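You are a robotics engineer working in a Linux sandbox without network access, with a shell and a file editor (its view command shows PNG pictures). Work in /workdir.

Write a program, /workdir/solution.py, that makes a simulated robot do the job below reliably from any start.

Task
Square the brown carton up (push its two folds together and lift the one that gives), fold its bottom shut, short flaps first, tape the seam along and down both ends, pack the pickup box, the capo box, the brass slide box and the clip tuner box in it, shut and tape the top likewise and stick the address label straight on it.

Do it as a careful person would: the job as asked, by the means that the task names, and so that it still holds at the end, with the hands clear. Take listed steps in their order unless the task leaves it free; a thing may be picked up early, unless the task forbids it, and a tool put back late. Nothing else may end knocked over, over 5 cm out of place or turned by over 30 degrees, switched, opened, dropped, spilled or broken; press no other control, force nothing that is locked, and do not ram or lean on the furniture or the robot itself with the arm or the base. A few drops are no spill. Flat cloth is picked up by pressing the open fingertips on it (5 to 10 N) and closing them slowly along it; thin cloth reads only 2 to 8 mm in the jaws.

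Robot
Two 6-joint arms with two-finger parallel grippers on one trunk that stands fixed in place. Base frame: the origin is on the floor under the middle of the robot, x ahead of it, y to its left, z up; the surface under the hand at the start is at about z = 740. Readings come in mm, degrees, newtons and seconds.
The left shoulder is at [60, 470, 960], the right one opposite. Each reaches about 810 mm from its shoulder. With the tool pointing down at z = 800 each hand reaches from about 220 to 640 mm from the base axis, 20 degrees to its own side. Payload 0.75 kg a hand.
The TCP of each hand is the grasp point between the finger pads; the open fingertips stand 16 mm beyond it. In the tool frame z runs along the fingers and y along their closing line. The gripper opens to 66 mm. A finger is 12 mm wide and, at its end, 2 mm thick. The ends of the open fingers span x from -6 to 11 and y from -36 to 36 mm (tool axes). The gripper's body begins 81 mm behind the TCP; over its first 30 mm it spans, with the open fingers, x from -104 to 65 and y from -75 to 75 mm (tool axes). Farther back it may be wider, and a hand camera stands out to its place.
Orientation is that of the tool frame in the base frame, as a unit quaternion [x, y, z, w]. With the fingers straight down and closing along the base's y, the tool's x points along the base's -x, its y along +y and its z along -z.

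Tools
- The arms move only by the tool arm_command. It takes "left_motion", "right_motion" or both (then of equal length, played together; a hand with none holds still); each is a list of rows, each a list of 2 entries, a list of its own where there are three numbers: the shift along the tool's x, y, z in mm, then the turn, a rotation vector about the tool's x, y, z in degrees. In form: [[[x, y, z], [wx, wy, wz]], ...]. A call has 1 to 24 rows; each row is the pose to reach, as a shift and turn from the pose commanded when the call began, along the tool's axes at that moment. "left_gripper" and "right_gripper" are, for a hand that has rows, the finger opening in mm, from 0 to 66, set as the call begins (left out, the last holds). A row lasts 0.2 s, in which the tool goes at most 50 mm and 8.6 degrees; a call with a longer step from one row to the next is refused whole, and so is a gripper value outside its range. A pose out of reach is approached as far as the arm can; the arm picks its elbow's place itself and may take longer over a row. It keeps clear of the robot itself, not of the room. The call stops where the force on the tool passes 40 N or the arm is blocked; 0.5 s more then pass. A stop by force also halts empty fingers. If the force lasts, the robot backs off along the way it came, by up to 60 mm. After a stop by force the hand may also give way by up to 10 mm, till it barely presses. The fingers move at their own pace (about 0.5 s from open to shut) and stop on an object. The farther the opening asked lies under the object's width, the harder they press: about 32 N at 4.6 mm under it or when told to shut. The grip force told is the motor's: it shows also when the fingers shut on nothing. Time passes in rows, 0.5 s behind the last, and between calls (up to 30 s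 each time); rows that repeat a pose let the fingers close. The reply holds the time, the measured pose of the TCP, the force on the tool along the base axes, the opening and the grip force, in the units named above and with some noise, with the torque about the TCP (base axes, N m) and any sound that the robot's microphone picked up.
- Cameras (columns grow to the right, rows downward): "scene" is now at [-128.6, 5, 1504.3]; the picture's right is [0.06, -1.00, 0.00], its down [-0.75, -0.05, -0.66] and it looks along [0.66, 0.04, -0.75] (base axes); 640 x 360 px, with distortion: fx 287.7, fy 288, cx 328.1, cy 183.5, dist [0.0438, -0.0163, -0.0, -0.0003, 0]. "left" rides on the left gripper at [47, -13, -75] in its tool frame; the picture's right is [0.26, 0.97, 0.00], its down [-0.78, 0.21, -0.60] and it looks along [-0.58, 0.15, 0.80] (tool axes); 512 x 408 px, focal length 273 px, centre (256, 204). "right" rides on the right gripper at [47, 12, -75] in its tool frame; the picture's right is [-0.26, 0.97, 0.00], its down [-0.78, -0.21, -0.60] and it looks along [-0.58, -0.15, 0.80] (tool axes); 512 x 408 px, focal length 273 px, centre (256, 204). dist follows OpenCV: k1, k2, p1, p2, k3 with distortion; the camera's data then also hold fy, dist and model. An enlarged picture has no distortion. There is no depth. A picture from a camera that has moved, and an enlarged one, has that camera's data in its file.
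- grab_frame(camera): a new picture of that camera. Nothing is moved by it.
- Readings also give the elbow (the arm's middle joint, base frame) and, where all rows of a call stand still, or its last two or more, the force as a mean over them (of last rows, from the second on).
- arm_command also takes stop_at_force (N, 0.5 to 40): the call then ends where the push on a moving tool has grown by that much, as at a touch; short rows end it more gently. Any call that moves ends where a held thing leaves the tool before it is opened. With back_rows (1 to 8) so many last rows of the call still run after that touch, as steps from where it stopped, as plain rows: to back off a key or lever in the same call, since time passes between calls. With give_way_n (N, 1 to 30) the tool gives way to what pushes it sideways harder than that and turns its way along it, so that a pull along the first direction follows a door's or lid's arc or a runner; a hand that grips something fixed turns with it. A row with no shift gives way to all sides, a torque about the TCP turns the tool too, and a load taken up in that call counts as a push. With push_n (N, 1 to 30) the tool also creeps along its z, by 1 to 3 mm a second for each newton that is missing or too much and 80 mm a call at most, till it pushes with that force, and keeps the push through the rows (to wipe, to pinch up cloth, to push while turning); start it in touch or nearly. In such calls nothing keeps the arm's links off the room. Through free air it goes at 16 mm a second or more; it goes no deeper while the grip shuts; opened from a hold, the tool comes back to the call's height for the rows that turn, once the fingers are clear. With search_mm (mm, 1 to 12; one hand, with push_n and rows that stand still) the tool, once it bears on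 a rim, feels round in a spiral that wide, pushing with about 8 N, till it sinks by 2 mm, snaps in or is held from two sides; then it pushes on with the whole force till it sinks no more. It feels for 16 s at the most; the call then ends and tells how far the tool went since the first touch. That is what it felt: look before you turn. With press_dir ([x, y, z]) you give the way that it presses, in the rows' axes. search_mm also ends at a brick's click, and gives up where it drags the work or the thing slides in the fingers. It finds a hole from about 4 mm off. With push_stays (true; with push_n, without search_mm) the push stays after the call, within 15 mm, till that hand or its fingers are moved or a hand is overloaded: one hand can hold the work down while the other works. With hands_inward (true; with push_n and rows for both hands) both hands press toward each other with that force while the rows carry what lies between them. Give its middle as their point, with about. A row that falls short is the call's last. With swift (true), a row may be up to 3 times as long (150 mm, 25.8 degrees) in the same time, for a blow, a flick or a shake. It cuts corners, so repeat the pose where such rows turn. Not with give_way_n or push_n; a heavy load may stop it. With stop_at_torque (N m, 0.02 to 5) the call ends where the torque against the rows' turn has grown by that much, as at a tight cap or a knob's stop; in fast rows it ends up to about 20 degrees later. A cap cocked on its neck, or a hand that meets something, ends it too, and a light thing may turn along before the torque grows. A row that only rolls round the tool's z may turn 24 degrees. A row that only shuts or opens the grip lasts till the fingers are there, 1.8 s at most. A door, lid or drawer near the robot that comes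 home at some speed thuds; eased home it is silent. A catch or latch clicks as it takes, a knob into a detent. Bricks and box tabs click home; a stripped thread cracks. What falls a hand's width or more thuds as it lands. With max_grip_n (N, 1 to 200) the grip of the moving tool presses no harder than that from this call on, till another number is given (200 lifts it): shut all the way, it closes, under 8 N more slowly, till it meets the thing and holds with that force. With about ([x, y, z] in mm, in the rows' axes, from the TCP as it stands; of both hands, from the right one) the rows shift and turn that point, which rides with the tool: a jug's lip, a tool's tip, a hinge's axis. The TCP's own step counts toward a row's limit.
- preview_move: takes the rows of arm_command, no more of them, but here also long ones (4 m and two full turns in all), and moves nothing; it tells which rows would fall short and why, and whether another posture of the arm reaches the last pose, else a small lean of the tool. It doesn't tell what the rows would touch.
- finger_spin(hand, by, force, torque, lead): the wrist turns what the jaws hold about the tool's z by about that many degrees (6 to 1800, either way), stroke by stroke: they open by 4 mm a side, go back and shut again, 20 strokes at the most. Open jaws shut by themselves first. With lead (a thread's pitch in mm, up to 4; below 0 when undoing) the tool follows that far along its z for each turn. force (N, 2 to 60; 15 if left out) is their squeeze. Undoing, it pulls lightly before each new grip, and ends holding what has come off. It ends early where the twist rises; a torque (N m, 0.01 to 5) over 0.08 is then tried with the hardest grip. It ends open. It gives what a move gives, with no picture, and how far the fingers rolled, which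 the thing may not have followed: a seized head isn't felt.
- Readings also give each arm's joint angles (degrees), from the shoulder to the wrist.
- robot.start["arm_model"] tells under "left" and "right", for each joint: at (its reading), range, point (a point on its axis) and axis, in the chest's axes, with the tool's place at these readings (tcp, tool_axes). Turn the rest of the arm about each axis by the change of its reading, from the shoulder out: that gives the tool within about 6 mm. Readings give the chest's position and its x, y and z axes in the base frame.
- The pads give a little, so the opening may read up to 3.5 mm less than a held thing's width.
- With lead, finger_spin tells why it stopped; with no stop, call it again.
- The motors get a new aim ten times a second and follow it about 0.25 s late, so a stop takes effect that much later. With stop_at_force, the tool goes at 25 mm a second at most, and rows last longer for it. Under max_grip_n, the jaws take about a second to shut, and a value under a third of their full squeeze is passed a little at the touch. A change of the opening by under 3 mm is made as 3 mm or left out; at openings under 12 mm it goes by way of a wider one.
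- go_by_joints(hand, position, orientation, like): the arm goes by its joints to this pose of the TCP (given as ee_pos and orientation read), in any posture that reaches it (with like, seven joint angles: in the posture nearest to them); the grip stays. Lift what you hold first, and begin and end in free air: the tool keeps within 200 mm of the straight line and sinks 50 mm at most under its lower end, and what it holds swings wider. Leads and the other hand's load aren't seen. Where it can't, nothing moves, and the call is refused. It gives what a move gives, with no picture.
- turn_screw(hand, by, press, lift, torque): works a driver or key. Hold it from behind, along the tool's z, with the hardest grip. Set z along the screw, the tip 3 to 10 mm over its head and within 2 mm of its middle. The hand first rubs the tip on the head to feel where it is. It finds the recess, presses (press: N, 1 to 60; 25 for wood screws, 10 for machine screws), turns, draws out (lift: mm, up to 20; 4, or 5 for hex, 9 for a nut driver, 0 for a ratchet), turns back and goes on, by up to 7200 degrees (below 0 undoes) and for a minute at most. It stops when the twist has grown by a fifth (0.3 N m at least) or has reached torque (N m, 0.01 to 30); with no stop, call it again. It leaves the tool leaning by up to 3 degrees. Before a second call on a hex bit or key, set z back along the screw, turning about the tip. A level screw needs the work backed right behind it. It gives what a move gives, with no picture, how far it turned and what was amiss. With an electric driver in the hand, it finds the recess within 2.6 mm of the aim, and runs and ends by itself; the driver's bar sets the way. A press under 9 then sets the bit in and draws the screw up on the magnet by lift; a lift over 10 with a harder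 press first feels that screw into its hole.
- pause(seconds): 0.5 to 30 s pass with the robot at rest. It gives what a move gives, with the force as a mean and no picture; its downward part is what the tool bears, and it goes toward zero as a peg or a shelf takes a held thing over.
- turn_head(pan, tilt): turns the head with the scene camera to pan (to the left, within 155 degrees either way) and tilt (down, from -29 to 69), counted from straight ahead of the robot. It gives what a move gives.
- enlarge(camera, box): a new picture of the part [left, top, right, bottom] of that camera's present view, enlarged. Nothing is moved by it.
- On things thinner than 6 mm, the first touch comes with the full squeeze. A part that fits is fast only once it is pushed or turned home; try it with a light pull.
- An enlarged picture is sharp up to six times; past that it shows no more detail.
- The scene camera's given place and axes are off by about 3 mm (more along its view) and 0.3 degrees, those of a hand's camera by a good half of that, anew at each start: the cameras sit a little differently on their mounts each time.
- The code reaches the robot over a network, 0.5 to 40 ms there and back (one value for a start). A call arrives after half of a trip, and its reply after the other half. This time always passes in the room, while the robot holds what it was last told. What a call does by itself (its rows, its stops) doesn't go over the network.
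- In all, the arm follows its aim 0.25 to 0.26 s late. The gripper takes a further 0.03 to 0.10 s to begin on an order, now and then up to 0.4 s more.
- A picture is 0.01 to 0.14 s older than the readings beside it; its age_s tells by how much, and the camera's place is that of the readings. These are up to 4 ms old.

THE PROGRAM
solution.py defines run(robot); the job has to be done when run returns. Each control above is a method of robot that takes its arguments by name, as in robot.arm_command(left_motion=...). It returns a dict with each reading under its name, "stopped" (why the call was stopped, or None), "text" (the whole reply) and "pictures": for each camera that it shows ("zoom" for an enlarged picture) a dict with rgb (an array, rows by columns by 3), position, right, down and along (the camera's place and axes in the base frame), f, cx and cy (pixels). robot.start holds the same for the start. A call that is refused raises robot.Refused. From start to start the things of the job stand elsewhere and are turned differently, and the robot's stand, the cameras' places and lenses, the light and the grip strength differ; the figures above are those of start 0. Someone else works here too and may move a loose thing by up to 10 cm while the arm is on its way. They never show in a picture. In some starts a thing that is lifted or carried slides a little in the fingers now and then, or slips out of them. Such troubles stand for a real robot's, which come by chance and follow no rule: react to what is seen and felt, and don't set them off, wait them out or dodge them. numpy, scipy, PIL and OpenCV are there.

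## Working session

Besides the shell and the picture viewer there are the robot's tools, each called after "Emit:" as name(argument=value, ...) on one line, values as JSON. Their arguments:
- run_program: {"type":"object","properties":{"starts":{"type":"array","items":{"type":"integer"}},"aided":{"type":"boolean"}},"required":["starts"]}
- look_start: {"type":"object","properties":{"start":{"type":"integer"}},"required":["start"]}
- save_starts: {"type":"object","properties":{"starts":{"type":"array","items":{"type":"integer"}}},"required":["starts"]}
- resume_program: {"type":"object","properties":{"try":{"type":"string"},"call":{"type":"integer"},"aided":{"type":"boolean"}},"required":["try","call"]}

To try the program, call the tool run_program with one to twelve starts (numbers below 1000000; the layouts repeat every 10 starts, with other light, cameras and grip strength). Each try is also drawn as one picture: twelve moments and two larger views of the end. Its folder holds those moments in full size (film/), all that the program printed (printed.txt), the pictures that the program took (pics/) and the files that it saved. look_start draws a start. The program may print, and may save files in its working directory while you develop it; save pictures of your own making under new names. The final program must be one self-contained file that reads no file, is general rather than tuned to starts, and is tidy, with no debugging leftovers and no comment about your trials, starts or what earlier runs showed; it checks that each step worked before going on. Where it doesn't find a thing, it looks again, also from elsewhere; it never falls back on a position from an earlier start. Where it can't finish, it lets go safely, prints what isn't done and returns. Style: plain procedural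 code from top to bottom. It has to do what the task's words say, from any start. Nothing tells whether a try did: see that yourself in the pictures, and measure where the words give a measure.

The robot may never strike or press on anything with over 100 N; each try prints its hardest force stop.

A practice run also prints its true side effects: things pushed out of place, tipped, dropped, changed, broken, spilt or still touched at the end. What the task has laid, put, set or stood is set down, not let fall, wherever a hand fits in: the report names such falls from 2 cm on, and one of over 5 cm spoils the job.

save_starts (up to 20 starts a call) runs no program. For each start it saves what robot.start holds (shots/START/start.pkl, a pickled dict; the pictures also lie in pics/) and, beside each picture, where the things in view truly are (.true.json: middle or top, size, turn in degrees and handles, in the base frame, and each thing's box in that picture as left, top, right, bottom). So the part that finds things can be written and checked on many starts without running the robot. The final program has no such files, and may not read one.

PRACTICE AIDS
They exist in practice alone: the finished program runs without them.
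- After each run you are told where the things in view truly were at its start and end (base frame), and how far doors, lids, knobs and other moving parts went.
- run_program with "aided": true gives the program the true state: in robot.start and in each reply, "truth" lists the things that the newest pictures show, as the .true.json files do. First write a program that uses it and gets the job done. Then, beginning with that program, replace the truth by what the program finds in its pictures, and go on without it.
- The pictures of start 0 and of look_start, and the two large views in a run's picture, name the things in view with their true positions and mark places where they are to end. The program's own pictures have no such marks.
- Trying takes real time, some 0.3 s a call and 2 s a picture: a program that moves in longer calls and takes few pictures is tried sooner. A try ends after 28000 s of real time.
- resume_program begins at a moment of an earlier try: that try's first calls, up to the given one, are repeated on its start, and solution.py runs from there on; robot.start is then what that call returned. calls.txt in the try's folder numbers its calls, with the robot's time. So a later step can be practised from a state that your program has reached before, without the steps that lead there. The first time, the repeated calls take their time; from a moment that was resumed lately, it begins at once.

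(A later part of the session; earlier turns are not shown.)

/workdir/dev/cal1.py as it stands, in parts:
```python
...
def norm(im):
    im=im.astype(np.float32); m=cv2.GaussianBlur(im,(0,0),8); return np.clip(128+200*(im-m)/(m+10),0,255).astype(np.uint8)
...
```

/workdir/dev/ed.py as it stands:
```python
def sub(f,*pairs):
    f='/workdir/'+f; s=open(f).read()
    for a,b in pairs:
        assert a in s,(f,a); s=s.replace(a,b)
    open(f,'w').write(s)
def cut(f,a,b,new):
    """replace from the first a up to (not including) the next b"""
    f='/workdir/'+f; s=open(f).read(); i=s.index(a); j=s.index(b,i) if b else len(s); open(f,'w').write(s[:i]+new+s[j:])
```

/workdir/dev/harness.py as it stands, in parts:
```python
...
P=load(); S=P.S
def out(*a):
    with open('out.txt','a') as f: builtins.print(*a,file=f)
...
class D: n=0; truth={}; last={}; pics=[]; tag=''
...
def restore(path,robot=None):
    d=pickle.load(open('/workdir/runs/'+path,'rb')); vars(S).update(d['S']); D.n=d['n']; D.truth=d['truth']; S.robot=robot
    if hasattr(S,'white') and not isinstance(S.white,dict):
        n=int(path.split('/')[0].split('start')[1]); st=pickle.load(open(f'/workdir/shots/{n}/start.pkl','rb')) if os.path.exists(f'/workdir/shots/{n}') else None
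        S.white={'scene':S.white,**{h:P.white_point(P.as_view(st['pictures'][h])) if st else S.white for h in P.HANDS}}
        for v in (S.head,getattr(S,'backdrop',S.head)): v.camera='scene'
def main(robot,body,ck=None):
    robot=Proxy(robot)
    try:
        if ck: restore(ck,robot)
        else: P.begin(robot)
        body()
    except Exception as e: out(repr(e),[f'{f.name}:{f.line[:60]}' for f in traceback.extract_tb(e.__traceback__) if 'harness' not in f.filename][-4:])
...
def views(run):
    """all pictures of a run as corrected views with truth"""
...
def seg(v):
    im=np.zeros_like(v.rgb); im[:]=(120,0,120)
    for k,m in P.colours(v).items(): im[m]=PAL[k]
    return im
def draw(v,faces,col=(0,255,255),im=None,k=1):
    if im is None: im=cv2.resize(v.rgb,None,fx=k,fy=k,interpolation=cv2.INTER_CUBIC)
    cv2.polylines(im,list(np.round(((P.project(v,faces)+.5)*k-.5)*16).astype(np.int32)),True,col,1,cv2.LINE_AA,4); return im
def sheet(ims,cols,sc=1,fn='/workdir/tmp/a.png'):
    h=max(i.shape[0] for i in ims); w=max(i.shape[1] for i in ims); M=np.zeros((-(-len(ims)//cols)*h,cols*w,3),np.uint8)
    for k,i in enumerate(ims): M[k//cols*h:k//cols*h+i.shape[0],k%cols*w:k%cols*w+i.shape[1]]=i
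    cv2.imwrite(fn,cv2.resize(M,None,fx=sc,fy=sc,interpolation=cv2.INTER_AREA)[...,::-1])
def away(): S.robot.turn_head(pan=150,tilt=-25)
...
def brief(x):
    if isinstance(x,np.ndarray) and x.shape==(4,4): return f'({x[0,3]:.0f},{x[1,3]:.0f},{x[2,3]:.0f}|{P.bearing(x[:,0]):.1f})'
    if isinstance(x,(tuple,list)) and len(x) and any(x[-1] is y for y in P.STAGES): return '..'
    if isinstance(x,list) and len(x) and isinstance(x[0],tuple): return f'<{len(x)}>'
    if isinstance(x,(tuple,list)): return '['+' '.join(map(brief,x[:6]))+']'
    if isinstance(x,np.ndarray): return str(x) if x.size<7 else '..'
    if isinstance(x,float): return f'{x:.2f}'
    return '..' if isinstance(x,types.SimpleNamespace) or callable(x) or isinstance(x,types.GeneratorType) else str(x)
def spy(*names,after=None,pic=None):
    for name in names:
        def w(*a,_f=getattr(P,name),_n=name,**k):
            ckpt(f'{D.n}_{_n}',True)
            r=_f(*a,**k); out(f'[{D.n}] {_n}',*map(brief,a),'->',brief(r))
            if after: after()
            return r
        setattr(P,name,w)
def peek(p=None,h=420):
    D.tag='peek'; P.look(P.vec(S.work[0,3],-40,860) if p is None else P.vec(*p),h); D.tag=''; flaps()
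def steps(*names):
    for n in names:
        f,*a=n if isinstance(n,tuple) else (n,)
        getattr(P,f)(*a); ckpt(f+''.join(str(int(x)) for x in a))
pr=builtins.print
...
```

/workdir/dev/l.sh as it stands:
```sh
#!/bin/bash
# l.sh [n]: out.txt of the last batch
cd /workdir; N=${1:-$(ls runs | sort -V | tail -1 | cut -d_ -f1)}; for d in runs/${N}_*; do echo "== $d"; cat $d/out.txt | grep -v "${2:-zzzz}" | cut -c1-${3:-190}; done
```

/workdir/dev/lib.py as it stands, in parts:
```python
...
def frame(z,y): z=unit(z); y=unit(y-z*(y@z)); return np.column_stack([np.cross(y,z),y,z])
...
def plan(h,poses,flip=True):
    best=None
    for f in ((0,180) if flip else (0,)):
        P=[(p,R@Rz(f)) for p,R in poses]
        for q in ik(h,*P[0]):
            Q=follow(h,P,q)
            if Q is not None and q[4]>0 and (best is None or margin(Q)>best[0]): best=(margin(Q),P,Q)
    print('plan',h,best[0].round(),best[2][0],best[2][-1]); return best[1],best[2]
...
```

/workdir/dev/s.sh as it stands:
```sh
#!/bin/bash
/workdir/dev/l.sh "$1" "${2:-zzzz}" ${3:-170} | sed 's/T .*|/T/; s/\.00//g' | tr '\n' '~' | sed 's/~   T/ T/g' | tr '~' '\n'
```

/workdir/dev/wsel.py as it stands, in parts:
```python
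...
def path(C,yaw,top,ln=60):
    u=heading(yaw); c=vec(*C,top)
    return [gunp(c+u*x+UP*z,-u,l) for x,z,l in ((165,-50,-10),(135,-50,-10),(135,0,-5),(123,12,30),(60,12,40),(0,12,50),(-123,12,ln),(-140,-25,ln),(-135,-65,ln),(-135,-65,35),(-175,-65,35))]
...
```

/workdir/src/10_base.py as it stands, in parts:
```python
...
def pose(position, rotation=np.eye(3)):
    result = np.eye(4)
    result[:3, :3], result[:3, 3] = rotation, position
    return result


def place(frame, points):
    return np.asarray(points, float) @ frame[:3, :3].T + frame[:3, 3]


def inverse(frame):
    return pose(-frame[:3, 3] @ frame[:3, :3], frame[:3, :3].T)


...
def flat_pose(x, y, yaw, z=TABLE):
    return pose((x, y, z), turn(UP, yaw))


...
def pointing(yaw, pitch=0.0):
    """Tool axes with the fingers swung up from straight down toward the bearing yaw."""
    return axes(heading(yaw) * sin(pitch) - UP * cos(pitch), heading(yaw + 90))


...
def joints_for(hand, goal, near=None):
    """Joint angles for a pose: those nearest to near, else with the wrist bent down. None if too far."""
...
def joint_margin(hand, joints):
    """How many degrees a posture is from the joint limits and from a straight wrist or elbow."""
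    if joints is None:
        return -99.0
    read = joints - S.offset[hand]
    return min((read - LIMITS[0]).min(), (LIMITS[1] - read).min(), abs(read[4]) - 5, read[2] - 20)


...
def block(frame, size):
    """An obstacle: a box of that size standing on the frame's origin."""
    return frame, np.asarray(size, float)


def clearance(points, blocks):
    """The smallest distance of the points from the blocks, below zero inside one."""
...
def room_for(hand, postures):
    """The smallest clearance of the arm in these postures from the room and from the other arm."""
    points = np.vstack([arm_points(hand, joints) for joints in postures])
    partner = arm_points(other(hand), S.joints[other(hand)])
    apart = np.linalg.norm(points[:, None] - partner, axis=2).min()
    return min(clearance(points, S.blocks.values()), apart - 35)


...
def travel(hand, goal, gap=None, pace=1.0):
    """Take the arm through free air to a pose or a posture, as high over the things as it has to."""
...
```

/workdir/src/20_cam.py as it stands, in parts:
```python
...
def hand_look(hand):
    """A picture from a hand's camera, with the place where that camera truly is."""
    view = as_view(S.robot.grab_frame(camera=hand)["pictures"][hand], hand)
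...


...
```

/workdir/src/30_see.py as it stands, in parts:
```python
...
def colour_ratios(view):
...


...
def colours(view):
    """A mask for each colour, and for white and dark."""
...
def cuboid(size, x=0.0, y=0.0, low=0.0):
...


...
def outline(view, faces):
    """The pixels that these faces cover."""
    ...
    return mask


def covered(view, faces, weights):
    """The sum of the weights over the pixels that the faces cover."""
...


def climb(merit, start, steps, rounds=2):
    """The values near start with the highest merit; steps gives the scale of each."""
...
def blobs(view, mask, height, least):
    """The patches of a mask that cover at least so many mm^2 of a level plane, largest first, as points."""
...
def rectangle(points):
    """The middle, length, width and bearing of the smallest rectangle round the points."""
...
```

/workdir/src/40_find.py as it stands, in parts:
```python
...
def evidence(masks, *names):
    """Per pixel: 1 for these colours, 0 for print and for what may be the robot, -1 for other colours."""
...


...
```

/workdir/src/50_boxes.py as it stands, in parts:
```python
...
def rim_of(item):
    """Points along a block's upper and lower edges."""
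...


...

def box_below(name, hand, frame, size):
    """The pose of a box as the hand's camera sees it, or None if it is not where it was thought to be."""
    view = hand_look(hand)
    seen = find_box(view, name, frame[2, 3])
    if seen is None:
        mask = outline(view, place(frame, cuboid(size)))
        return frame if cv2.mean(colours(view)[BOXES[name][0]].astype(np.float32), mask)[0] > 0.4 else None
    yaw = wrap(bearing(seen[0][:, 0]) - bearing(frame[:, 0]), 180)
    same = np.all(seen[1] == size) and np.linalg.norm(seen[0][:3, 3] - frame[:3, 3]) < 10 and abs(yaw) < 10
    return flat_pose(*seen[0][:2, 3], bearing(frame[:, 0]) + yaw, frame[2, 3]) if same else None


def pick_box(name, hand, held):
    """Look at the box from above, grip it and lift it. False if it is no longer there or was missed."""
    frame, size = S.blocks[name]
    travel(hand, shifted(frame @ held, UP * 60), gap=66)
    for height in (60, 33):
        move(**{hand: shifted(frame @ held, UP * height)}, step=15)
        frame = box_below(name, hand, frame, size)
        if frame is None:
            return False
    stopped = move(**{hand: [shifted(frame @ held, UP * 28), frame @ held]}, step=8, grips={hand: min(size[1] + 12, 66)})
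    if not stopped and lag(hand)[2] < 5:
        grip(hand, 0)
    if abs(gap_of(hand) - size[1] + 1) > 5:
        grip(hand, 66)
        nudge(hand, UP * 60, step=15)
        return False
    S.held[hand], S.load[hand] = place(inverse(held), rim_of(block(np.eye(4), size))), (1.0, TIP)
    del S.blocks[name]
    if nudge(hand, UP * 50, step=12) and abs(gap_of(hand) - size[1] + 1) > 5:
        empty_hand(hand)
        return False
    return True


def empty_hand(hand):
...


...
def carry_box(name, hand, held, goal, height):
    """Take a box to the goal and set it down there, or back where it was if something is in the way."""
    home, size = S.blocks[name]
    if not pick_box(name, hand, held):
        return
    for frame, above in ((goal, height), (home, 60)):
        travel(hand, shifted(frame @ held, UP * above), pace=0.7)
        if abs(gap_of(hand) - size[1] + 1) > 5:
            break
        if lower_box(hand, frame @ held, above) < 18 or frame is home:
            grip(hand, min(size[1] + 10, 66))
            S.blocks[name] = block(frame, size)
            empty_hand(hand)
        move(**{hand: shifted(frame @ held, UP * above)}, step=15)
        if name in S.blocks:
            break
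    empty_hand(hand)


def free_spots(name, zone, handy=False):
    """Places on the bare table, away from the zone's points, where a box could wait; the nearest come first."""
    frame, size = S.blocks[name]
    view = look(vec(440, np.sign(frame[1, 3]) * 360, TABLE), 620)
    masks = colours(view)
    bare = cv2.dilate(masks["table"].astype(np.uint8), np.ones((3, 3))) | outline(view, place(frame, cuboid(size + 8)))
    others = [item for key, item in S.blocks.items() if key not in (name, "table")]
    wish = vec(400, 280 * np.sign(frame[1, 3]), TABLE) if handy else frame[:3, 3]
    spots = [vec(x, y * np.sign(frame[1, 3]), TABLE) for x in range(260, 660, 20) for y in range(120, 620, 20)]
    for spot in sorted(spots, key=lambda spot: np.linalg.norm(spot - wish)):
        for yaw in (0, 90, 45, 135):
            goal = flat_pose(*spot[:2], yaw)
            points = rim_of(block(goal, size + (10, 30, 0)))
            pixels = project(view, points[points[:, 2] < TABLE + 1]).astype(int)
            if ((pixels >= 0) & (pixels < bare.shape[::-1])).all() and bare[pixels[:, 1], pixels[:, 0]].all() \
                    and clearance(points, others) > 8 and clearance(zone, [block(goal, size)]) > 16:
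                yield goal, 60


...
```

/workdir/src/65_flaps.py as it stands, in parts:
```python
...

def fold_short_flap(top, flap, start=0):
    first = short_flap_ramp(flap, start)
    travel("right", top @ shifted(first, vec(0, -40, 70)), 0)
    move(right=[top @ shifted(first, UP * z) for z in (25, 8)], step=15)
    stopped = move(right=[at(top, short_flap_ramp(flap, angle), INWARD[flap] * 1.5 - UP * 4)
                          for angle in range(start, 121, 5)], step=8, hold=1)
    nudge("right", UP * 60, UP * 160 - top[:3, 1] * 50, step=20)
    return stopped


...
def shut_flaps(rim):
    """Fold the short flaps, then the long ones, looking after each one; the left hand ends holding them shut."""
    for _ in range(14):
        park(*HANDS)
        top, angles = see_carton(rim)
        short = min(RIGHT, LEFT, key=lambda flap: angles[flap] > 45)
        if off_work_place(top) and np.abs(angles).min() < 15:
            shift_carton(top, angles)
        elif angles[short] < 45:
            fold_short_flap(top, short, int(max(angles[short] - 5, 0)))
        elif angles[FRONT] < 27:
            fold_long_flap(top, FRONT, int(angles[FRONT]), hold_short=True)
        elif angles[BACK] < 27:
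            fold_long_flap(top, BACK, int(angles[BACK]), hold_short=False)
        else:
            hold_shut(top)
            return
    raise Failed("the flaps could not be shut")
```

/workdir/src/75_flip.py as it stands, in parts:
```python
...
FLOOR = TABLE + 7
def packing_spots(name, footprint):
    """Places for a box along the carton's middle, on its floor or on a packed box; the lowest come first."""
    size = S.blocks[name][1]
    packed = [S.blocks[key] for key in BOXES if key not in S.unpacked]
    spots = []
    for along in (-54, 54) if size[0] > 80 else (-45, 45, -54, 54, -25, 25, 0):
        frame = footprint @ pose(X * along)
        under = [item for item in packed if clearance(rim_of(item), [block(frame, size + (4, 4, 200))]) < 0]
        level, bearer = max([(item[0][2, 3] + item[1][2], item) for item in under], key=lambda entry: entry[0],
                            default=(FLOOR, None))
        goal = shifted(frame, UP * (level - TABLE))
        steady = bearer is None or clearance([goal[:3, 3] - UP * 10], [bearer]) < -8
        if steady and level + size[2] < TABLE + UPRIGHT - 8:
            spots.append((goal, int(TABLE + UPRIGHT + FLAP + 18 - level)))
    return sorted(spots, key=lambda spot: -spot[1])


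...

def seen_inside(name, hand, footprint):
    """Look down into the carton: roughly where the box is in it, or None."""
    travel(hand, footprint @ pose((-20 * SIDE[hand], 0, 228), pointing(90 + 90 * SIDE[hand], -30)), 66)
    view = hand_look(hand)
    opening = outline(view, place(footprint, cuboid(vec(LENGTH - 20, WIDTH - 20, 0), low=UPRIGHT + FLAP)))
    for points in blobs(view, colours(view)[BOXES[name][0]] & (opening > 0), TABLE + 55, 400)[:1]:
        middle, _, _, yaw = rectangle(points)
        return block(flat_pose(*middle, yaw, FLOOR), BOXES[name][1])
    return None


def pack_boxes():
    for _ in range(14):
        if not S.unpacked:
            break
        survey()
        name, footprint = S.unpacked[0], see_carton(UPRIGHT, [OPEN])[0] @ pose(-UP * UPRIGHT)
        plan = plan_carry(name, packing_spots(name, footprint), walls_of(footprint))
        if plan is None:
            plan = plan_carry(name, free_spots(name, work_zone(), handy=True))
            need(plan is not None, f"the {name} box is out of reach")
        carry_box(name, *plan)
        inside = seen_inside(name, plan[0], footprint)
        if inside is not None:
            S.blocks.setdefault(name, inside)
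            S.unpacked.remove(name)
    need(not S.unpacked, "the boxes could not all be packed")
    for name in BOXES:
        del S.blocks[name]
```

View /workdir/tmp/a.png

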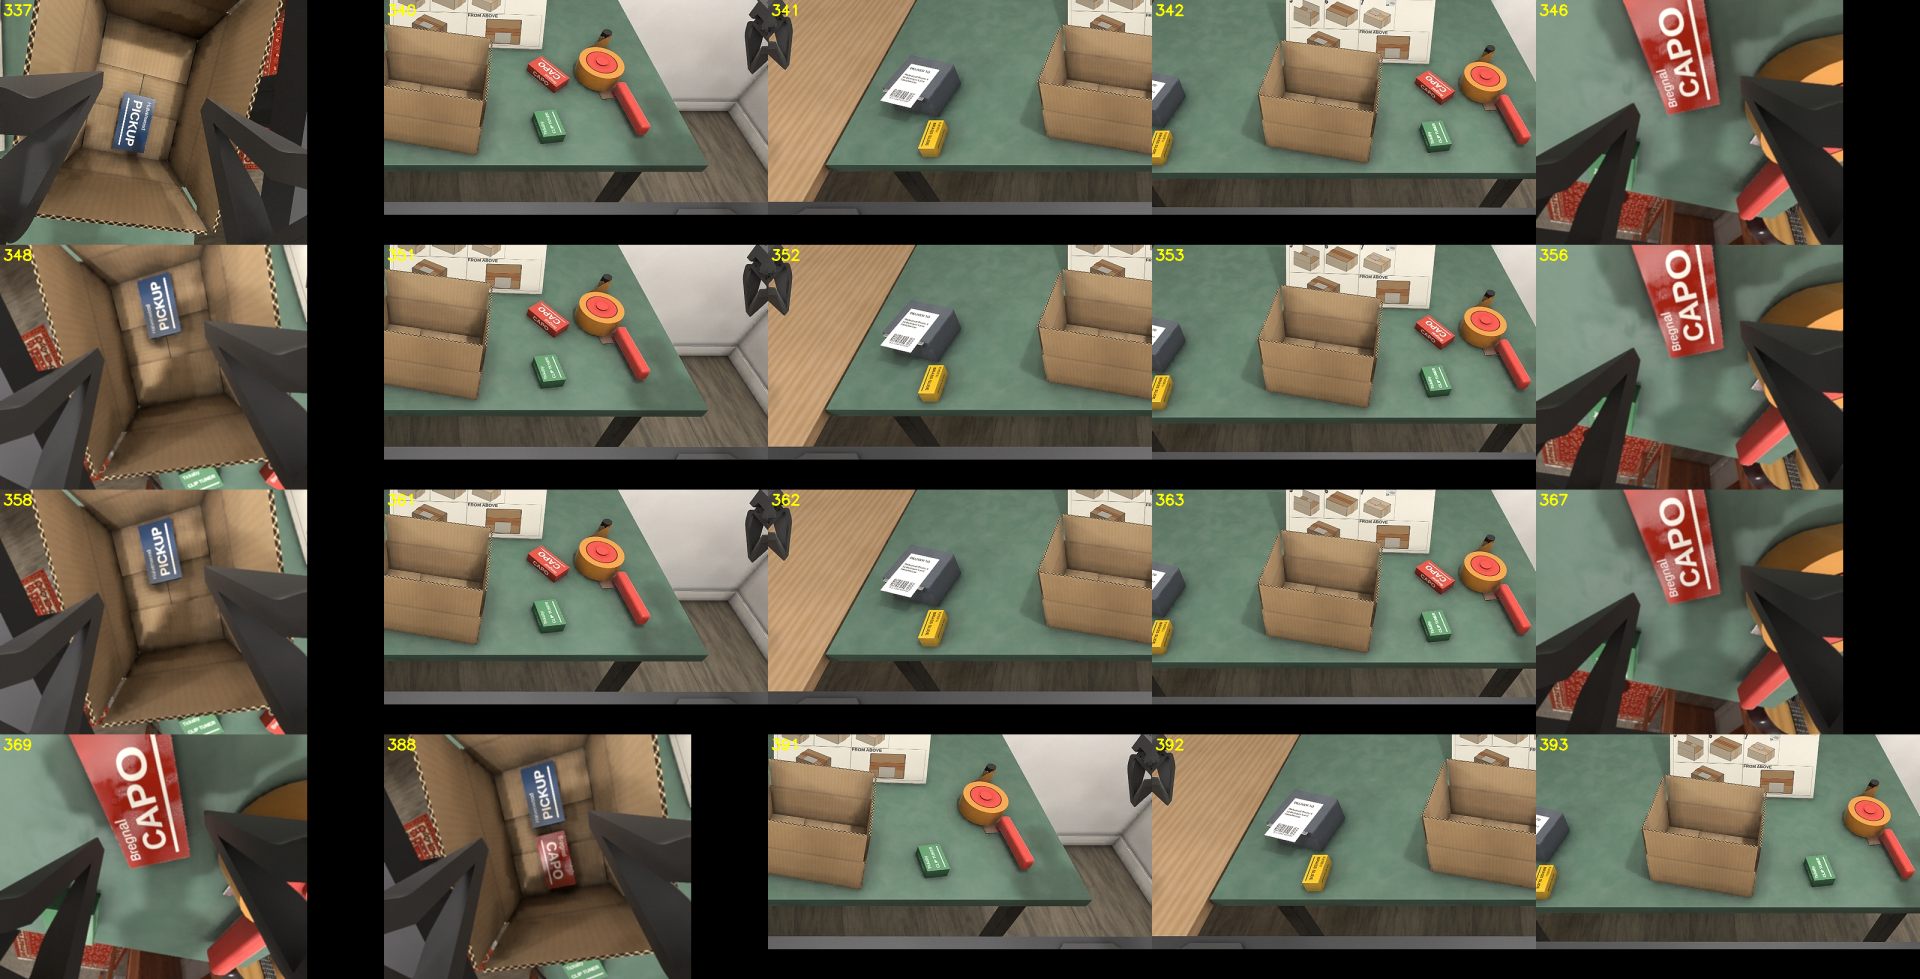

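```bash
cd /workdir; cat dev/exp_label.py
```

```text
import sys; sys.path.insert(0,'/workdir/dev')
from lib import *
def look(tag):
    zoom(L0,110); t=g.truth.get('address label'); d=t and A(*t['centre'])-L0; print('  L',tag,t and (A(d@u,d@v,d[2]),t['yaw'],t['tilt']),g.truth.get('brown carton',{}).get('centre'))
def run(robot):
    global L0,u,v
    init(robot,'/workdir/runs/057_start0/ck_label.pkl')
    head(0,45); u=hz(-61); v=np.cross(up,u); L0=A(385,-75,928.5)
    R=frame(hz(-88)*np.cos(np.radians(23))-up*np.sin(np.radians(23)),up)
    P,Q=plan('left',[tip(L0-60*u+up*80,R),tip(L0-35*u+up*70,R)],flip=False)
    jmove('left',[Q[0]],step=3); goto(left=P[1],step=10); look('over')
    for x,z in ((-38,45),(-43,20),(-45,6)): goto(left=tip(L0+x*u+up*z,R),step=8,n=1); look(z)
    ckpt('laid')
    Rr=tool(75,20); o=reach('right',[tip(L0+38*u+up*30,Rr)],0)
    move(right=lean('right',tip(L0+38*u+o,Rr),-8*up),step=8,hold=2); look('pressed')
    move(lg=14,hold=3); look('open')
    move(left=sh('left',-hz(-88)*40),step=6,hold=1); look('out')
    move(left=sh('left',-hz(-88)*60+up*40),step=15); look('away')
    move(right=sh('right',-u*80),step=8,hold=1); look('wiped')
    move(right=[sh('right',up*50),sh('right',up*80-v*150)]); look('end')
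```

```bash
cd /workdir; python3 - <<'E'
import sys; sys.path.insert(0,'dev')
from ed import *
cut('src/50_boxes.py','def box_below','def pick_box','''def box_below(name, hand, frame, size):
    """The pose of a box as the hand's camera sees it, or None if it is not where it was thought to be."""
    view = hand_look(hand)
    weights = evidence(colours(view), BOXES[name][0])

    def moved(values):
        return frame @ flat_pose(*values, 0)

    def merit(values):
        return covered(view, place(moved(values), cuboid(size)), weights) - np.sum((values * (2, 1, 1)) ** 2)

    change, score = climb(merit, np.zeros(3), vec(4, 4, 3))
    area = outline(view, place(moved(change), cuboid(size))).sum()
    return moved(change) if np.abs(change).max() < 10 and score > 0.35 * area > 0 else None


''')
sub('src/75_flip.py',('''        under = [item for item in packed if clearance(rim_of(item), [block(frame, size + (4, 4, 200))]) < 0]
''','''        under = [item for item in packed if abs(place(inverse(frame), item[0][:3, 3])[0]) < (size[0] + item[1][0]) / 2 + 2]
'''),
('''        carry_box(name, *plan)
        inside = seen_inside(name, plan[0], footprint)
''','''        inside = seen_inside(name, plan[0], footprint) if carry_box(name, *plan) else None
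'''))
sub('src/50_boxes.py',('''    """Take a box to the goal and set it down there, or back where it was if something is in the way."""
    home, size = S.blocks[name]
    if not pick_box(name, hand, held):
        return
''','''    """Take a box to the goal and set it down there, or back where it was if something is in the way.

    False if the box was not picked up.
    """
    home, size = S.blocks[name]
    if not pick_box(name, hand, held):
        return False
'''),('''            break
    empty_hand(hand)

''','''            break
    empty_hand(hand)
    return True

'''))
sub('src/65_flaps.py',('def fold_short_flap(top, flap, start=0):\n','def fold_short_flap(top, flap, start, end):\n'),('range(start, 121, 5)','range(start, end + 1, 5)'),
('fold_short_flap(top, short, int(max(angles[short] - 5, 0)))','fold_short_flap(top, short, int(max(angles[short] - 5, 0)), 120 if rim == BOTTOM_UP else 105)'))
E
cat > tmp/t.py <<'E'
import sys; sys.path.insert(0,'/workdir/dev')
from harness import *
from prog import *
restore('092_start100/ck_342_see_standing.pkl') if os.path.exists('/workdir/runs/092_start100/ck_342_see_standing.pkl') else restore('092_start100/ck_342_plan_carry.pkl')
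V=[v for v in views('092_start100') if v.kind in HANDS]
ims=[]
for v in V:
    for name in BOXES:
        t=v.truth.get(name+' box')
        if not t: continue
        c=np.array(t['centre'])
        if np.linalg.norm(v.frame[:3,3]-c)>220: continue
        fr=flat_pose(c[0]+2,c[1]-3,t['yaw']+2)
        P.hand_look=lambda h:v
        r=box_below(name,v.kind,fr,BOXES[name][1])
        pr(v.n,name,c,t['yaw'],brief(r))
        ims.append(draw(v,place(r if r is not None else fr,cuboid(BOXES[name][1]))))
sheet(ims[:12],4,.7)
E
python3 tmp/t.py
```

```text
293 pickup [623. 274. 758.] -42.0 (624,274,740|-42.1)
295 pickup [623. 274. 758.] -42.0 (625,274,740|-41.8)
317 pickup [399. 282. 758.] -180.0 (398,281,740|-179.1)
317 brass slide [355. 382. 757.] -180.0 (355,380,740|-179.1)
319 pickup [399. 282. 758.] -180.0 (397,281,740|-178.7)
319 brass slide [355. 382. 757.] -180.0 (355,381,740|-178.5)
346 capo [ 549. -303.  753.] 36.0 (552,-305,740|35.9)
356 capo [ 549. -303.  753.] 36.0 (552,-304,740|35.8)
367 capo [ 549. -303.  753.] 36.0 (552,-305,740|35.9)
369 capo [ 549. -303.  753.] 36.0 (552,-304,740|35.6)
396 brass slide [355. 382. 757.] -180.0 (353,382,740|-179.6)
398 brass slide [355. 382. 757.] -180.0 (354,381,740|-179.6)
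428 brass slide [360. 383. 757.] -180.0 (359,382,740|179.8)
430 brass slide [360. 383. 757.] -180.0 (359,383,740|-179.4)
460 brass slide [367. 383. 757.] -179.0 (368,384,740|-178.0)
462 brass slide [367. 383. 757.] -179.0 (367,383,740|-178.4)
490 brass slide [371. 383. 757.] -179.0 (371,383,740|-178.2)
492 brass slide [371. 383. 757.] -179.0 (370,383,740|-179.0)
505 brass slide [371. 383. 757.] -179.0 (371,383,740|-178.2)
507 brass slide [371. 383. 757.] -179.0 (371,383,740|-178.9)
520 brass slide [371. 383. 757.] -179.0 (371,383,740|-177.8)
522 brass slide [371. 383. 757.] -179.0 (370,383,740|-178.9)
535 brass slide [371. 383. 757.] -179.0 (371,383,740|-178.9)
537 brass slide [371. 383. 757.] -179.0 (370,383,740|-178.5)
567 brass slide [373. 384. 757.] -179.0 (372,384,740|-179.0)
569 brass slide [373. 384. 757.] -179.0 (373,384,740|-178.1)
599 brass slide [379. 385. 757.] -178.0 (380,386,740|-178.0)
601 brass slide [379. 385. 757.] -178.0 (380,385,740|-177.9)
```

View /workdir/tmp/a.png

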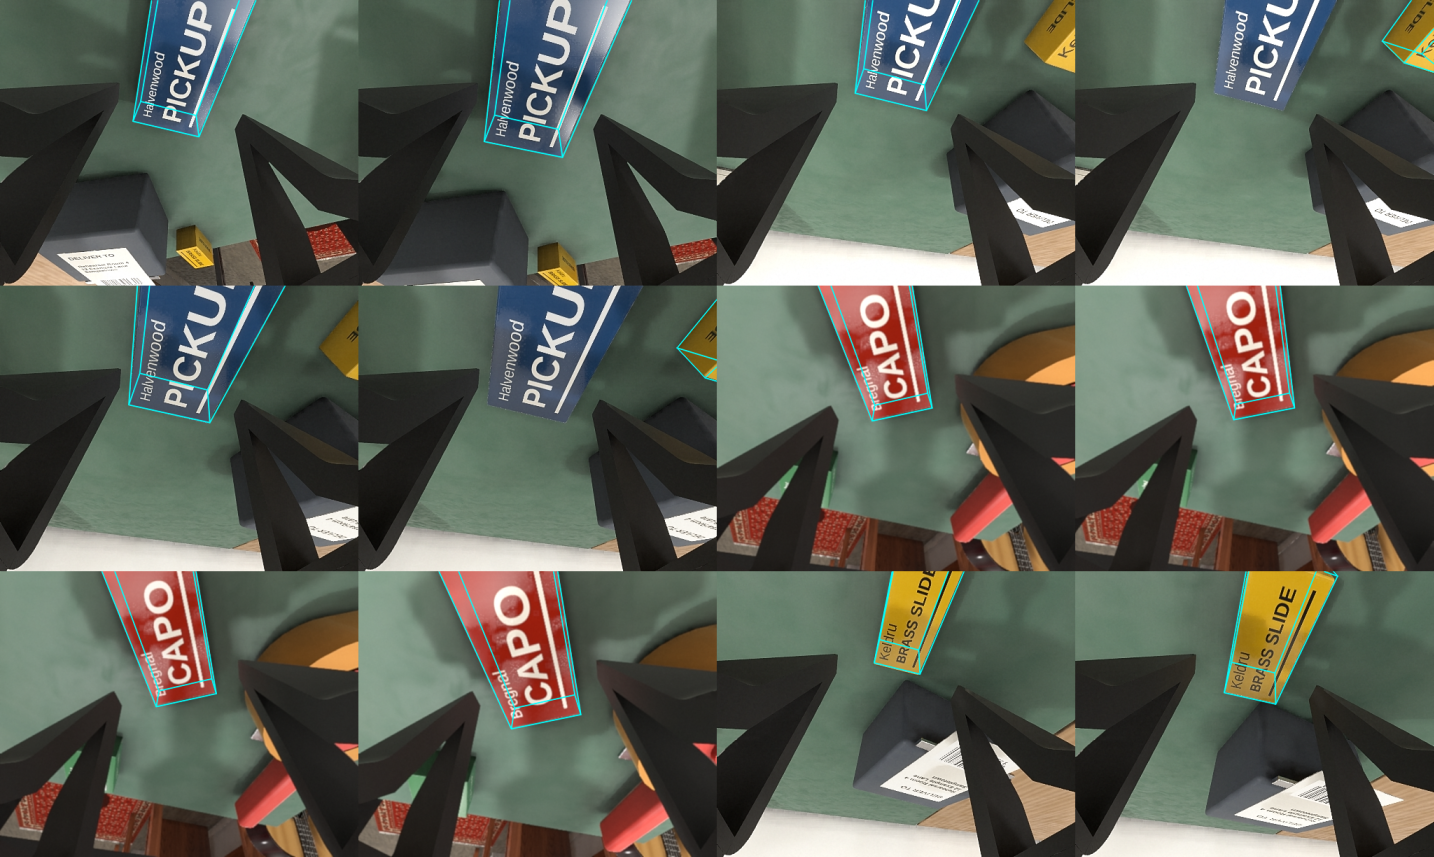

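```bash
cd /workdir; ls runs/092_start100 | grep ck_39; cat > solution.py <<'E'
import sys; sys.path.insert(0,'/workdir/dev')
from harness import *
from prog import *
def boxes(): out('    ',*[f"{k[:4]}{v['centre']}" for k,v in D.last.items() if k.endswith('box')])
def body():
    spy('see_standing',after=flaps); spy('plan_carry','lower_box','shift_carton','hold_shut'); spy('seen_inside',after=boxes)
    try: steps('pack_boxes',('shut_flaps',100),('tape_seam',100)); peek(h=330)
    finally: away()
def run(robot): main(robot,body,'092_start100/ck_393_plan_carry.pkl')
E
```

```text
ck_392_see_standing.pkl
ck_393_plan_carry.pkl
```

Emit:
resume_program(try="092_start100", call=393, aided=true)

```text
start 100: the program ran to its end; ended at 910 s after 47 calls; force stops 0; side effects: none; picture: runs/093_start100/film.png
truly, at the start (base frame, mm): brown carton middle [452.0, 88.0, 742.0], turned -81.0 degrees; pickup box middle [623.0, 274.0, 758.0], turned -42.0 degrees; brown carton inside top [408.0, 81.0, 828.0], turned -81.0 degrees; capo box middle [549.0, -303.0, 753.0], turned 36.0 degrees; brass slide box middle [365.0, 306.0, 757.0], turned -17.0 degrees; clip tuner box middle [388.0, -270.0, 755.0], turned 7.0 degrees; address label middle [459.0, 448.0, 815.0], turned -105.0 degrees; brown carton back bottom flap middle [385.0, -94.0, 752.0], turned to 0.0 degrees (shut 90.0, open 0.0); label feeder middle [484.0, 441.0, 777.0], turned -105.0 degrees; brown carton back wall middle [477.0, -80.0, 752.0], turned to 178.0 degrees (shut 90.0, open 0.0); brown carton front bottom flap middle [359.0, 74.0, 742.0], turned to 0.0 degrees (shut 90.0, open 0.0); brown carton left bottom flap middle [358.0, 109.0, 749.0], turned to 0.0 degrees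 (shut 90.0, open 0.0); brown carton left wall middle [447.0, 123.0, 749.0], turned to 2.0 degrees (shut 90.0, open 0.0); brown carton back top flap middle [570.0, -66.0, 752.0], turned to 0.0 degrees (shut 90.0, open 0.0); brown carton left top flap middle [536.0, 136.0, 749.0], turned to 0.0 degrees (shut 90.0, open 0.0); brown carton front top flap middle [545.0, 102.0, 742.0], turned to 0.0 degrees (shut 90.0, open 0.0)
truly, at the end (base frame, mm): brown carton middle [517.0, -16.0, 792.0], turned -101.0 degrees; pickup box middle [442.0, 52.0, 765.0], turned 79.0 degrees; capo box middle [420.0, -56.0, 760.0], turned -100.0 degrees; brass slide box middle [421.0, -46.0, 790.0], turned 78.0 degrees; clip tuner box middle [388.0, -270.0, 755.0], turned 7.0 degrees; address label middle [459.0, 448.0, 815.0], turned -105.0 degrees; label feeder middle [484.0, 441.0, 777.0], turned -105.0 degrees; red tape gun middle [517.0, -443.0, 769.0], turned 5.0 degrees
truly, parts that move: brown carton back bottom flap turns from 90 (shut) to 0 (open) degrees: 0 at the start, 0 to 90 on the way, 90 at the end; brown carton back wall turns from 90 (shut) to 0 (open) degrees: 178 at the start, 90.5 to 178 on the way, 90.5 at the end; brown carton front bottom flap turns from 90 (shut) to 0 (open) degrees: 0 at the start, 0 to 90.1 on the way, 90.1 at the end; brown carton left bottom flap turns from 90 (shut) to 0 (open) degrees: 0 at the start, 0 to 89.8 on the way, 89.8 at the end; brown carton left wall turns from 90 (shut) to 0 (open) degrees: 2 at the start, 2 to 89.5 on the way, 89.5 at the end; brown carton back top flap turns from 90 (shut) to 0 (open) degrees: 0 at the start, 0 to 0.9 on the way, 0.9 at the end; brown carton left top flap turns from 90 (shut) to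 0 (open) degrees: 0 at the start, 0 to 0 on the way, 0 at the end; brown carton front top flap turns from 90 (shut) to 0 (open) degrees: 0 at the start, 0 to 0.4 on the way, 0.4 at the end
```

```bash
cd /workdir; dev/s.sh | head -60
```

```text
== runs/093_start100
[398] see_standing 100 .. -> [(433,-1,840|-100.7) [ 0. -2.  0.  2.]] T [517.0, -16.0, 792.0] -101.0 90
[398] plan_carry brass slide <5> <4> -> [left (-17,0,26|180.0) (425,-45,773|-100.7) 170]
[415] lower_box left (428,-28,799|79.3) 170 -> 0.19
[420] seen_inside brass slide left (433,-1,740|-100.7) -> None
     pick[442.0, 52.0, 765.0] capo[420.0, -56.0, 760.0] bras[421.0, -46.0, 790.0] clip[388.0, -270.0, 755.0]
Failed('the brass slide box was not found') ['pack_boxes:survey()', 'survey:S.blocks[name] = locate(name + " box", lambda view: find_box', 'locate:need(found is not None,
```

```bash
cd /workdir; cat > tmp/t.py <<'E'
import sys; sys.path.insert(0,'/workdir/dev')
from harness import *
from prog import *
restore('093_start100/ck_397_see_standing.pkl')
V=[v for v in views('093_start100') if v.n==420]
v=V[0]
pr(S.white)
r=colour_ratios(v)-S.white['left']
sheet([v.rgb,seg(v)],2,1.3)
E
python3 tmp/t.py
```

```text
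{'scene': array([ 0. , -0. ,  5.6]), 'left': array([ 0. , -0. ,  5.6]), 'right': array([ 0. , -0. ,  5.6])}
```

View /workdir/tmp/a.png

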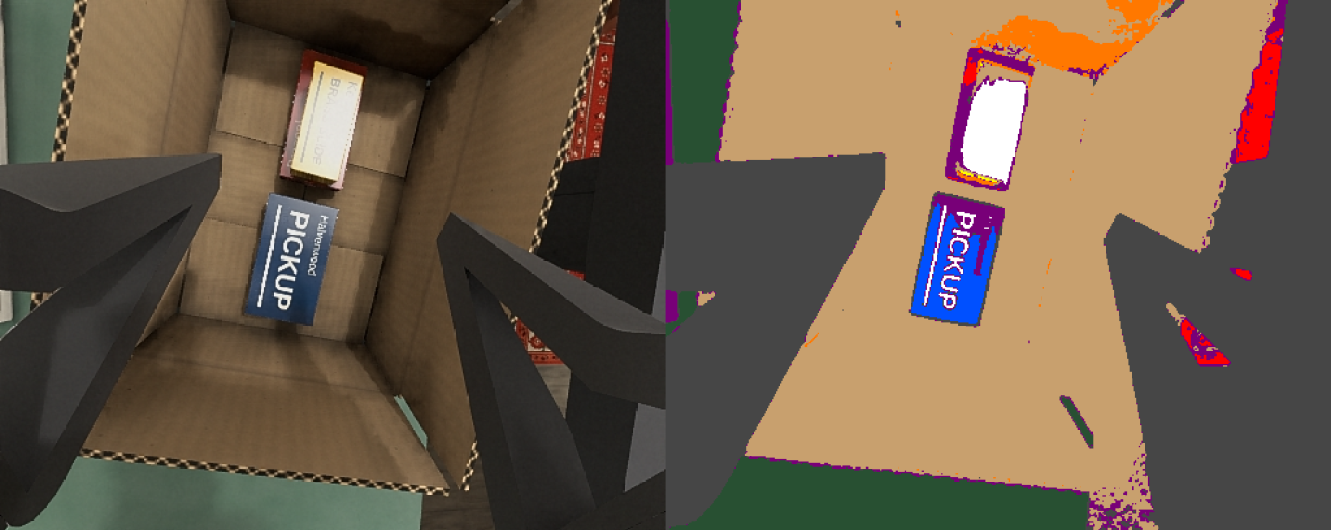

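```bash
cd /workdir; python3 - <<'E'
import sys; sys.path.insert(0,'dev')
from ed import *
sub('src/50_boxes.py',('''    weights = evidence(colours(view), BOXES[name][0])

''','''    masks = colours(view)
    weights = np.select([masks["table"], masks[BOXES[name][0]], masks["dark"]], [-1, 1, 0], 0.4).astype(np.float32)

'''),('score > 0.35 * area','score > 0.25 * area'))
cut('src/75_flip.py','def seen_inside','def pack_boxes','''def seen_inside(name, hand, footprint):
    """Look down into the carton, from several places in case of glare: roughly where the box is in it, or None."""
    for along, aside, pitch in ((-20, 0, -30), (-90, 0, -12), (-20, 45, -30), (40, -30, -45)):
        tool = footprint @ pose((along * SIDE[hand], aside, 232), pointing(90 + 90 * SIDE[hand], pitch))
        if joint_margin(hand, joints_for(hand, tool)) > 2:
            travel(hand, tool, 66)
            view = hand_look(hand)
            opening = outline(view, place(footprint, cuboid(vec(LENGTH - 20, WIDTH - 20, 0), low=UPRIGHT + FLAP)))
            for points in blobs(view, colours(view)[BOXES[name][0]] & (opening > 0), TABLE + 55, 400)[:1]:
                middle, _, _, yaw = rectangle(points)
                return block(flat_pose(*middle, yaw, FLOOR), BOXES[name][1])
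    return None


''')
E
cat > tmp/t.py <<'E'
import sys; sys.path.insert(0,'/workdir/dev')
from harness import *
from prog import *
restore('092_start100/ck_342_plan_carry.pkl')
V=[v for v in views('092_start100') if v.kind in HANDS]
for v in V[:16]:
    for name in BOXES:
        t=v.truth.get(name+' box')
        if not t: continue
        c=np.array(t['centre'])
        if np.linalg.norm(v.frame[:3,3]-c)>220: continue
        P.hand_look=lambda h:v
        pr(v.n,name,c,t['yaw'],*[brief(box_below(name,v.kind,flat_pose(c[0]+dx,c[1]+dy,t['yaw']+2),BOXES[name][1])) for dx,dy in((2,-3),(25,0),(0,25),(-60,50))])
fp=flat_pose(433,0,-100)
for hand in HANDS:
    for along, aside, pitch in ((-20, 0, -30), (-90, 0, -12), (-20, 45, -30), (40, -30, -45)):
        tool = fp @ pose((along * SIDE[hand], aside, 232), pointing(90 + 90 * SIDE[hand], pitch)); q=joints_for(hand,tool)
        pr(hand,joint_margin(hand,q),q is not None and room_for(hand,[q]),place(inverse(fp)@tool,S.mount[hand][:3,3]))
E
python3 tmp/t.py
```

```text
293 pickup [623. 274. 758.] -42.0 (624,274,740|-42.1) None None None
295 pickup [623. 274. 758.] -42.0 (625,274,740|-41.9) None None None
317 pickup [399. 282. 758.] -180.0 (398,281,740|-179.3) None None None
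317 brass slide [355. 382. 757.] -180.0 (356,380,740|-179.1) None None None
319 pickup [399. 282. 758.] -180.0 (397,281,740|-178.7) None None None
319 brass slide [355. 382. 757.] -180.0 (355,380,740|-179.3) None None None
346 capo [ 549. -303.  753.] 36.0 (552,-304,740|36.0) None None None
356 capo [ 549. -303.  753.] 36.0 (552,-305,740|36.0) None None None
367 capo [ 549. -303.  753.] 36.0 (552,-304,740|36.0) None None None
369 capo [ 549. -303.  753.] 36.0 (552,-304,740|36.0) None None None
396 brass slide [355. 382. 757.] -180.0 (355,382,740|179.7) None None None
398 brass slide [355. 382. 757.] -180.0 (355,381,740|-179.7) None None None
left 32.47652834436016 29.19537324282581 [-16.   11.1 321. ]
left 34.294375859122766 27.98559471000047 [-58.7  11.1 315.4]
left 10.686537554939367 29.195373242825355 [-16.   56.1 321. ]
left 35.06054504892541 31.323857642018908 [ 20.9 -18.9 319. ]
right 35.42358164262086 29.195373242825582 [ 16.6  11.5 321.6]
right 30.512821639810966 27.98559471000047 [ 59.1  11.5 316.2]
right 33.315792878384435 29.19537324282581 [ 16.6  56.5 321.6]
right 37.92723710282109 31.323857642019135 [-20.1 -18.5 319.5]
```

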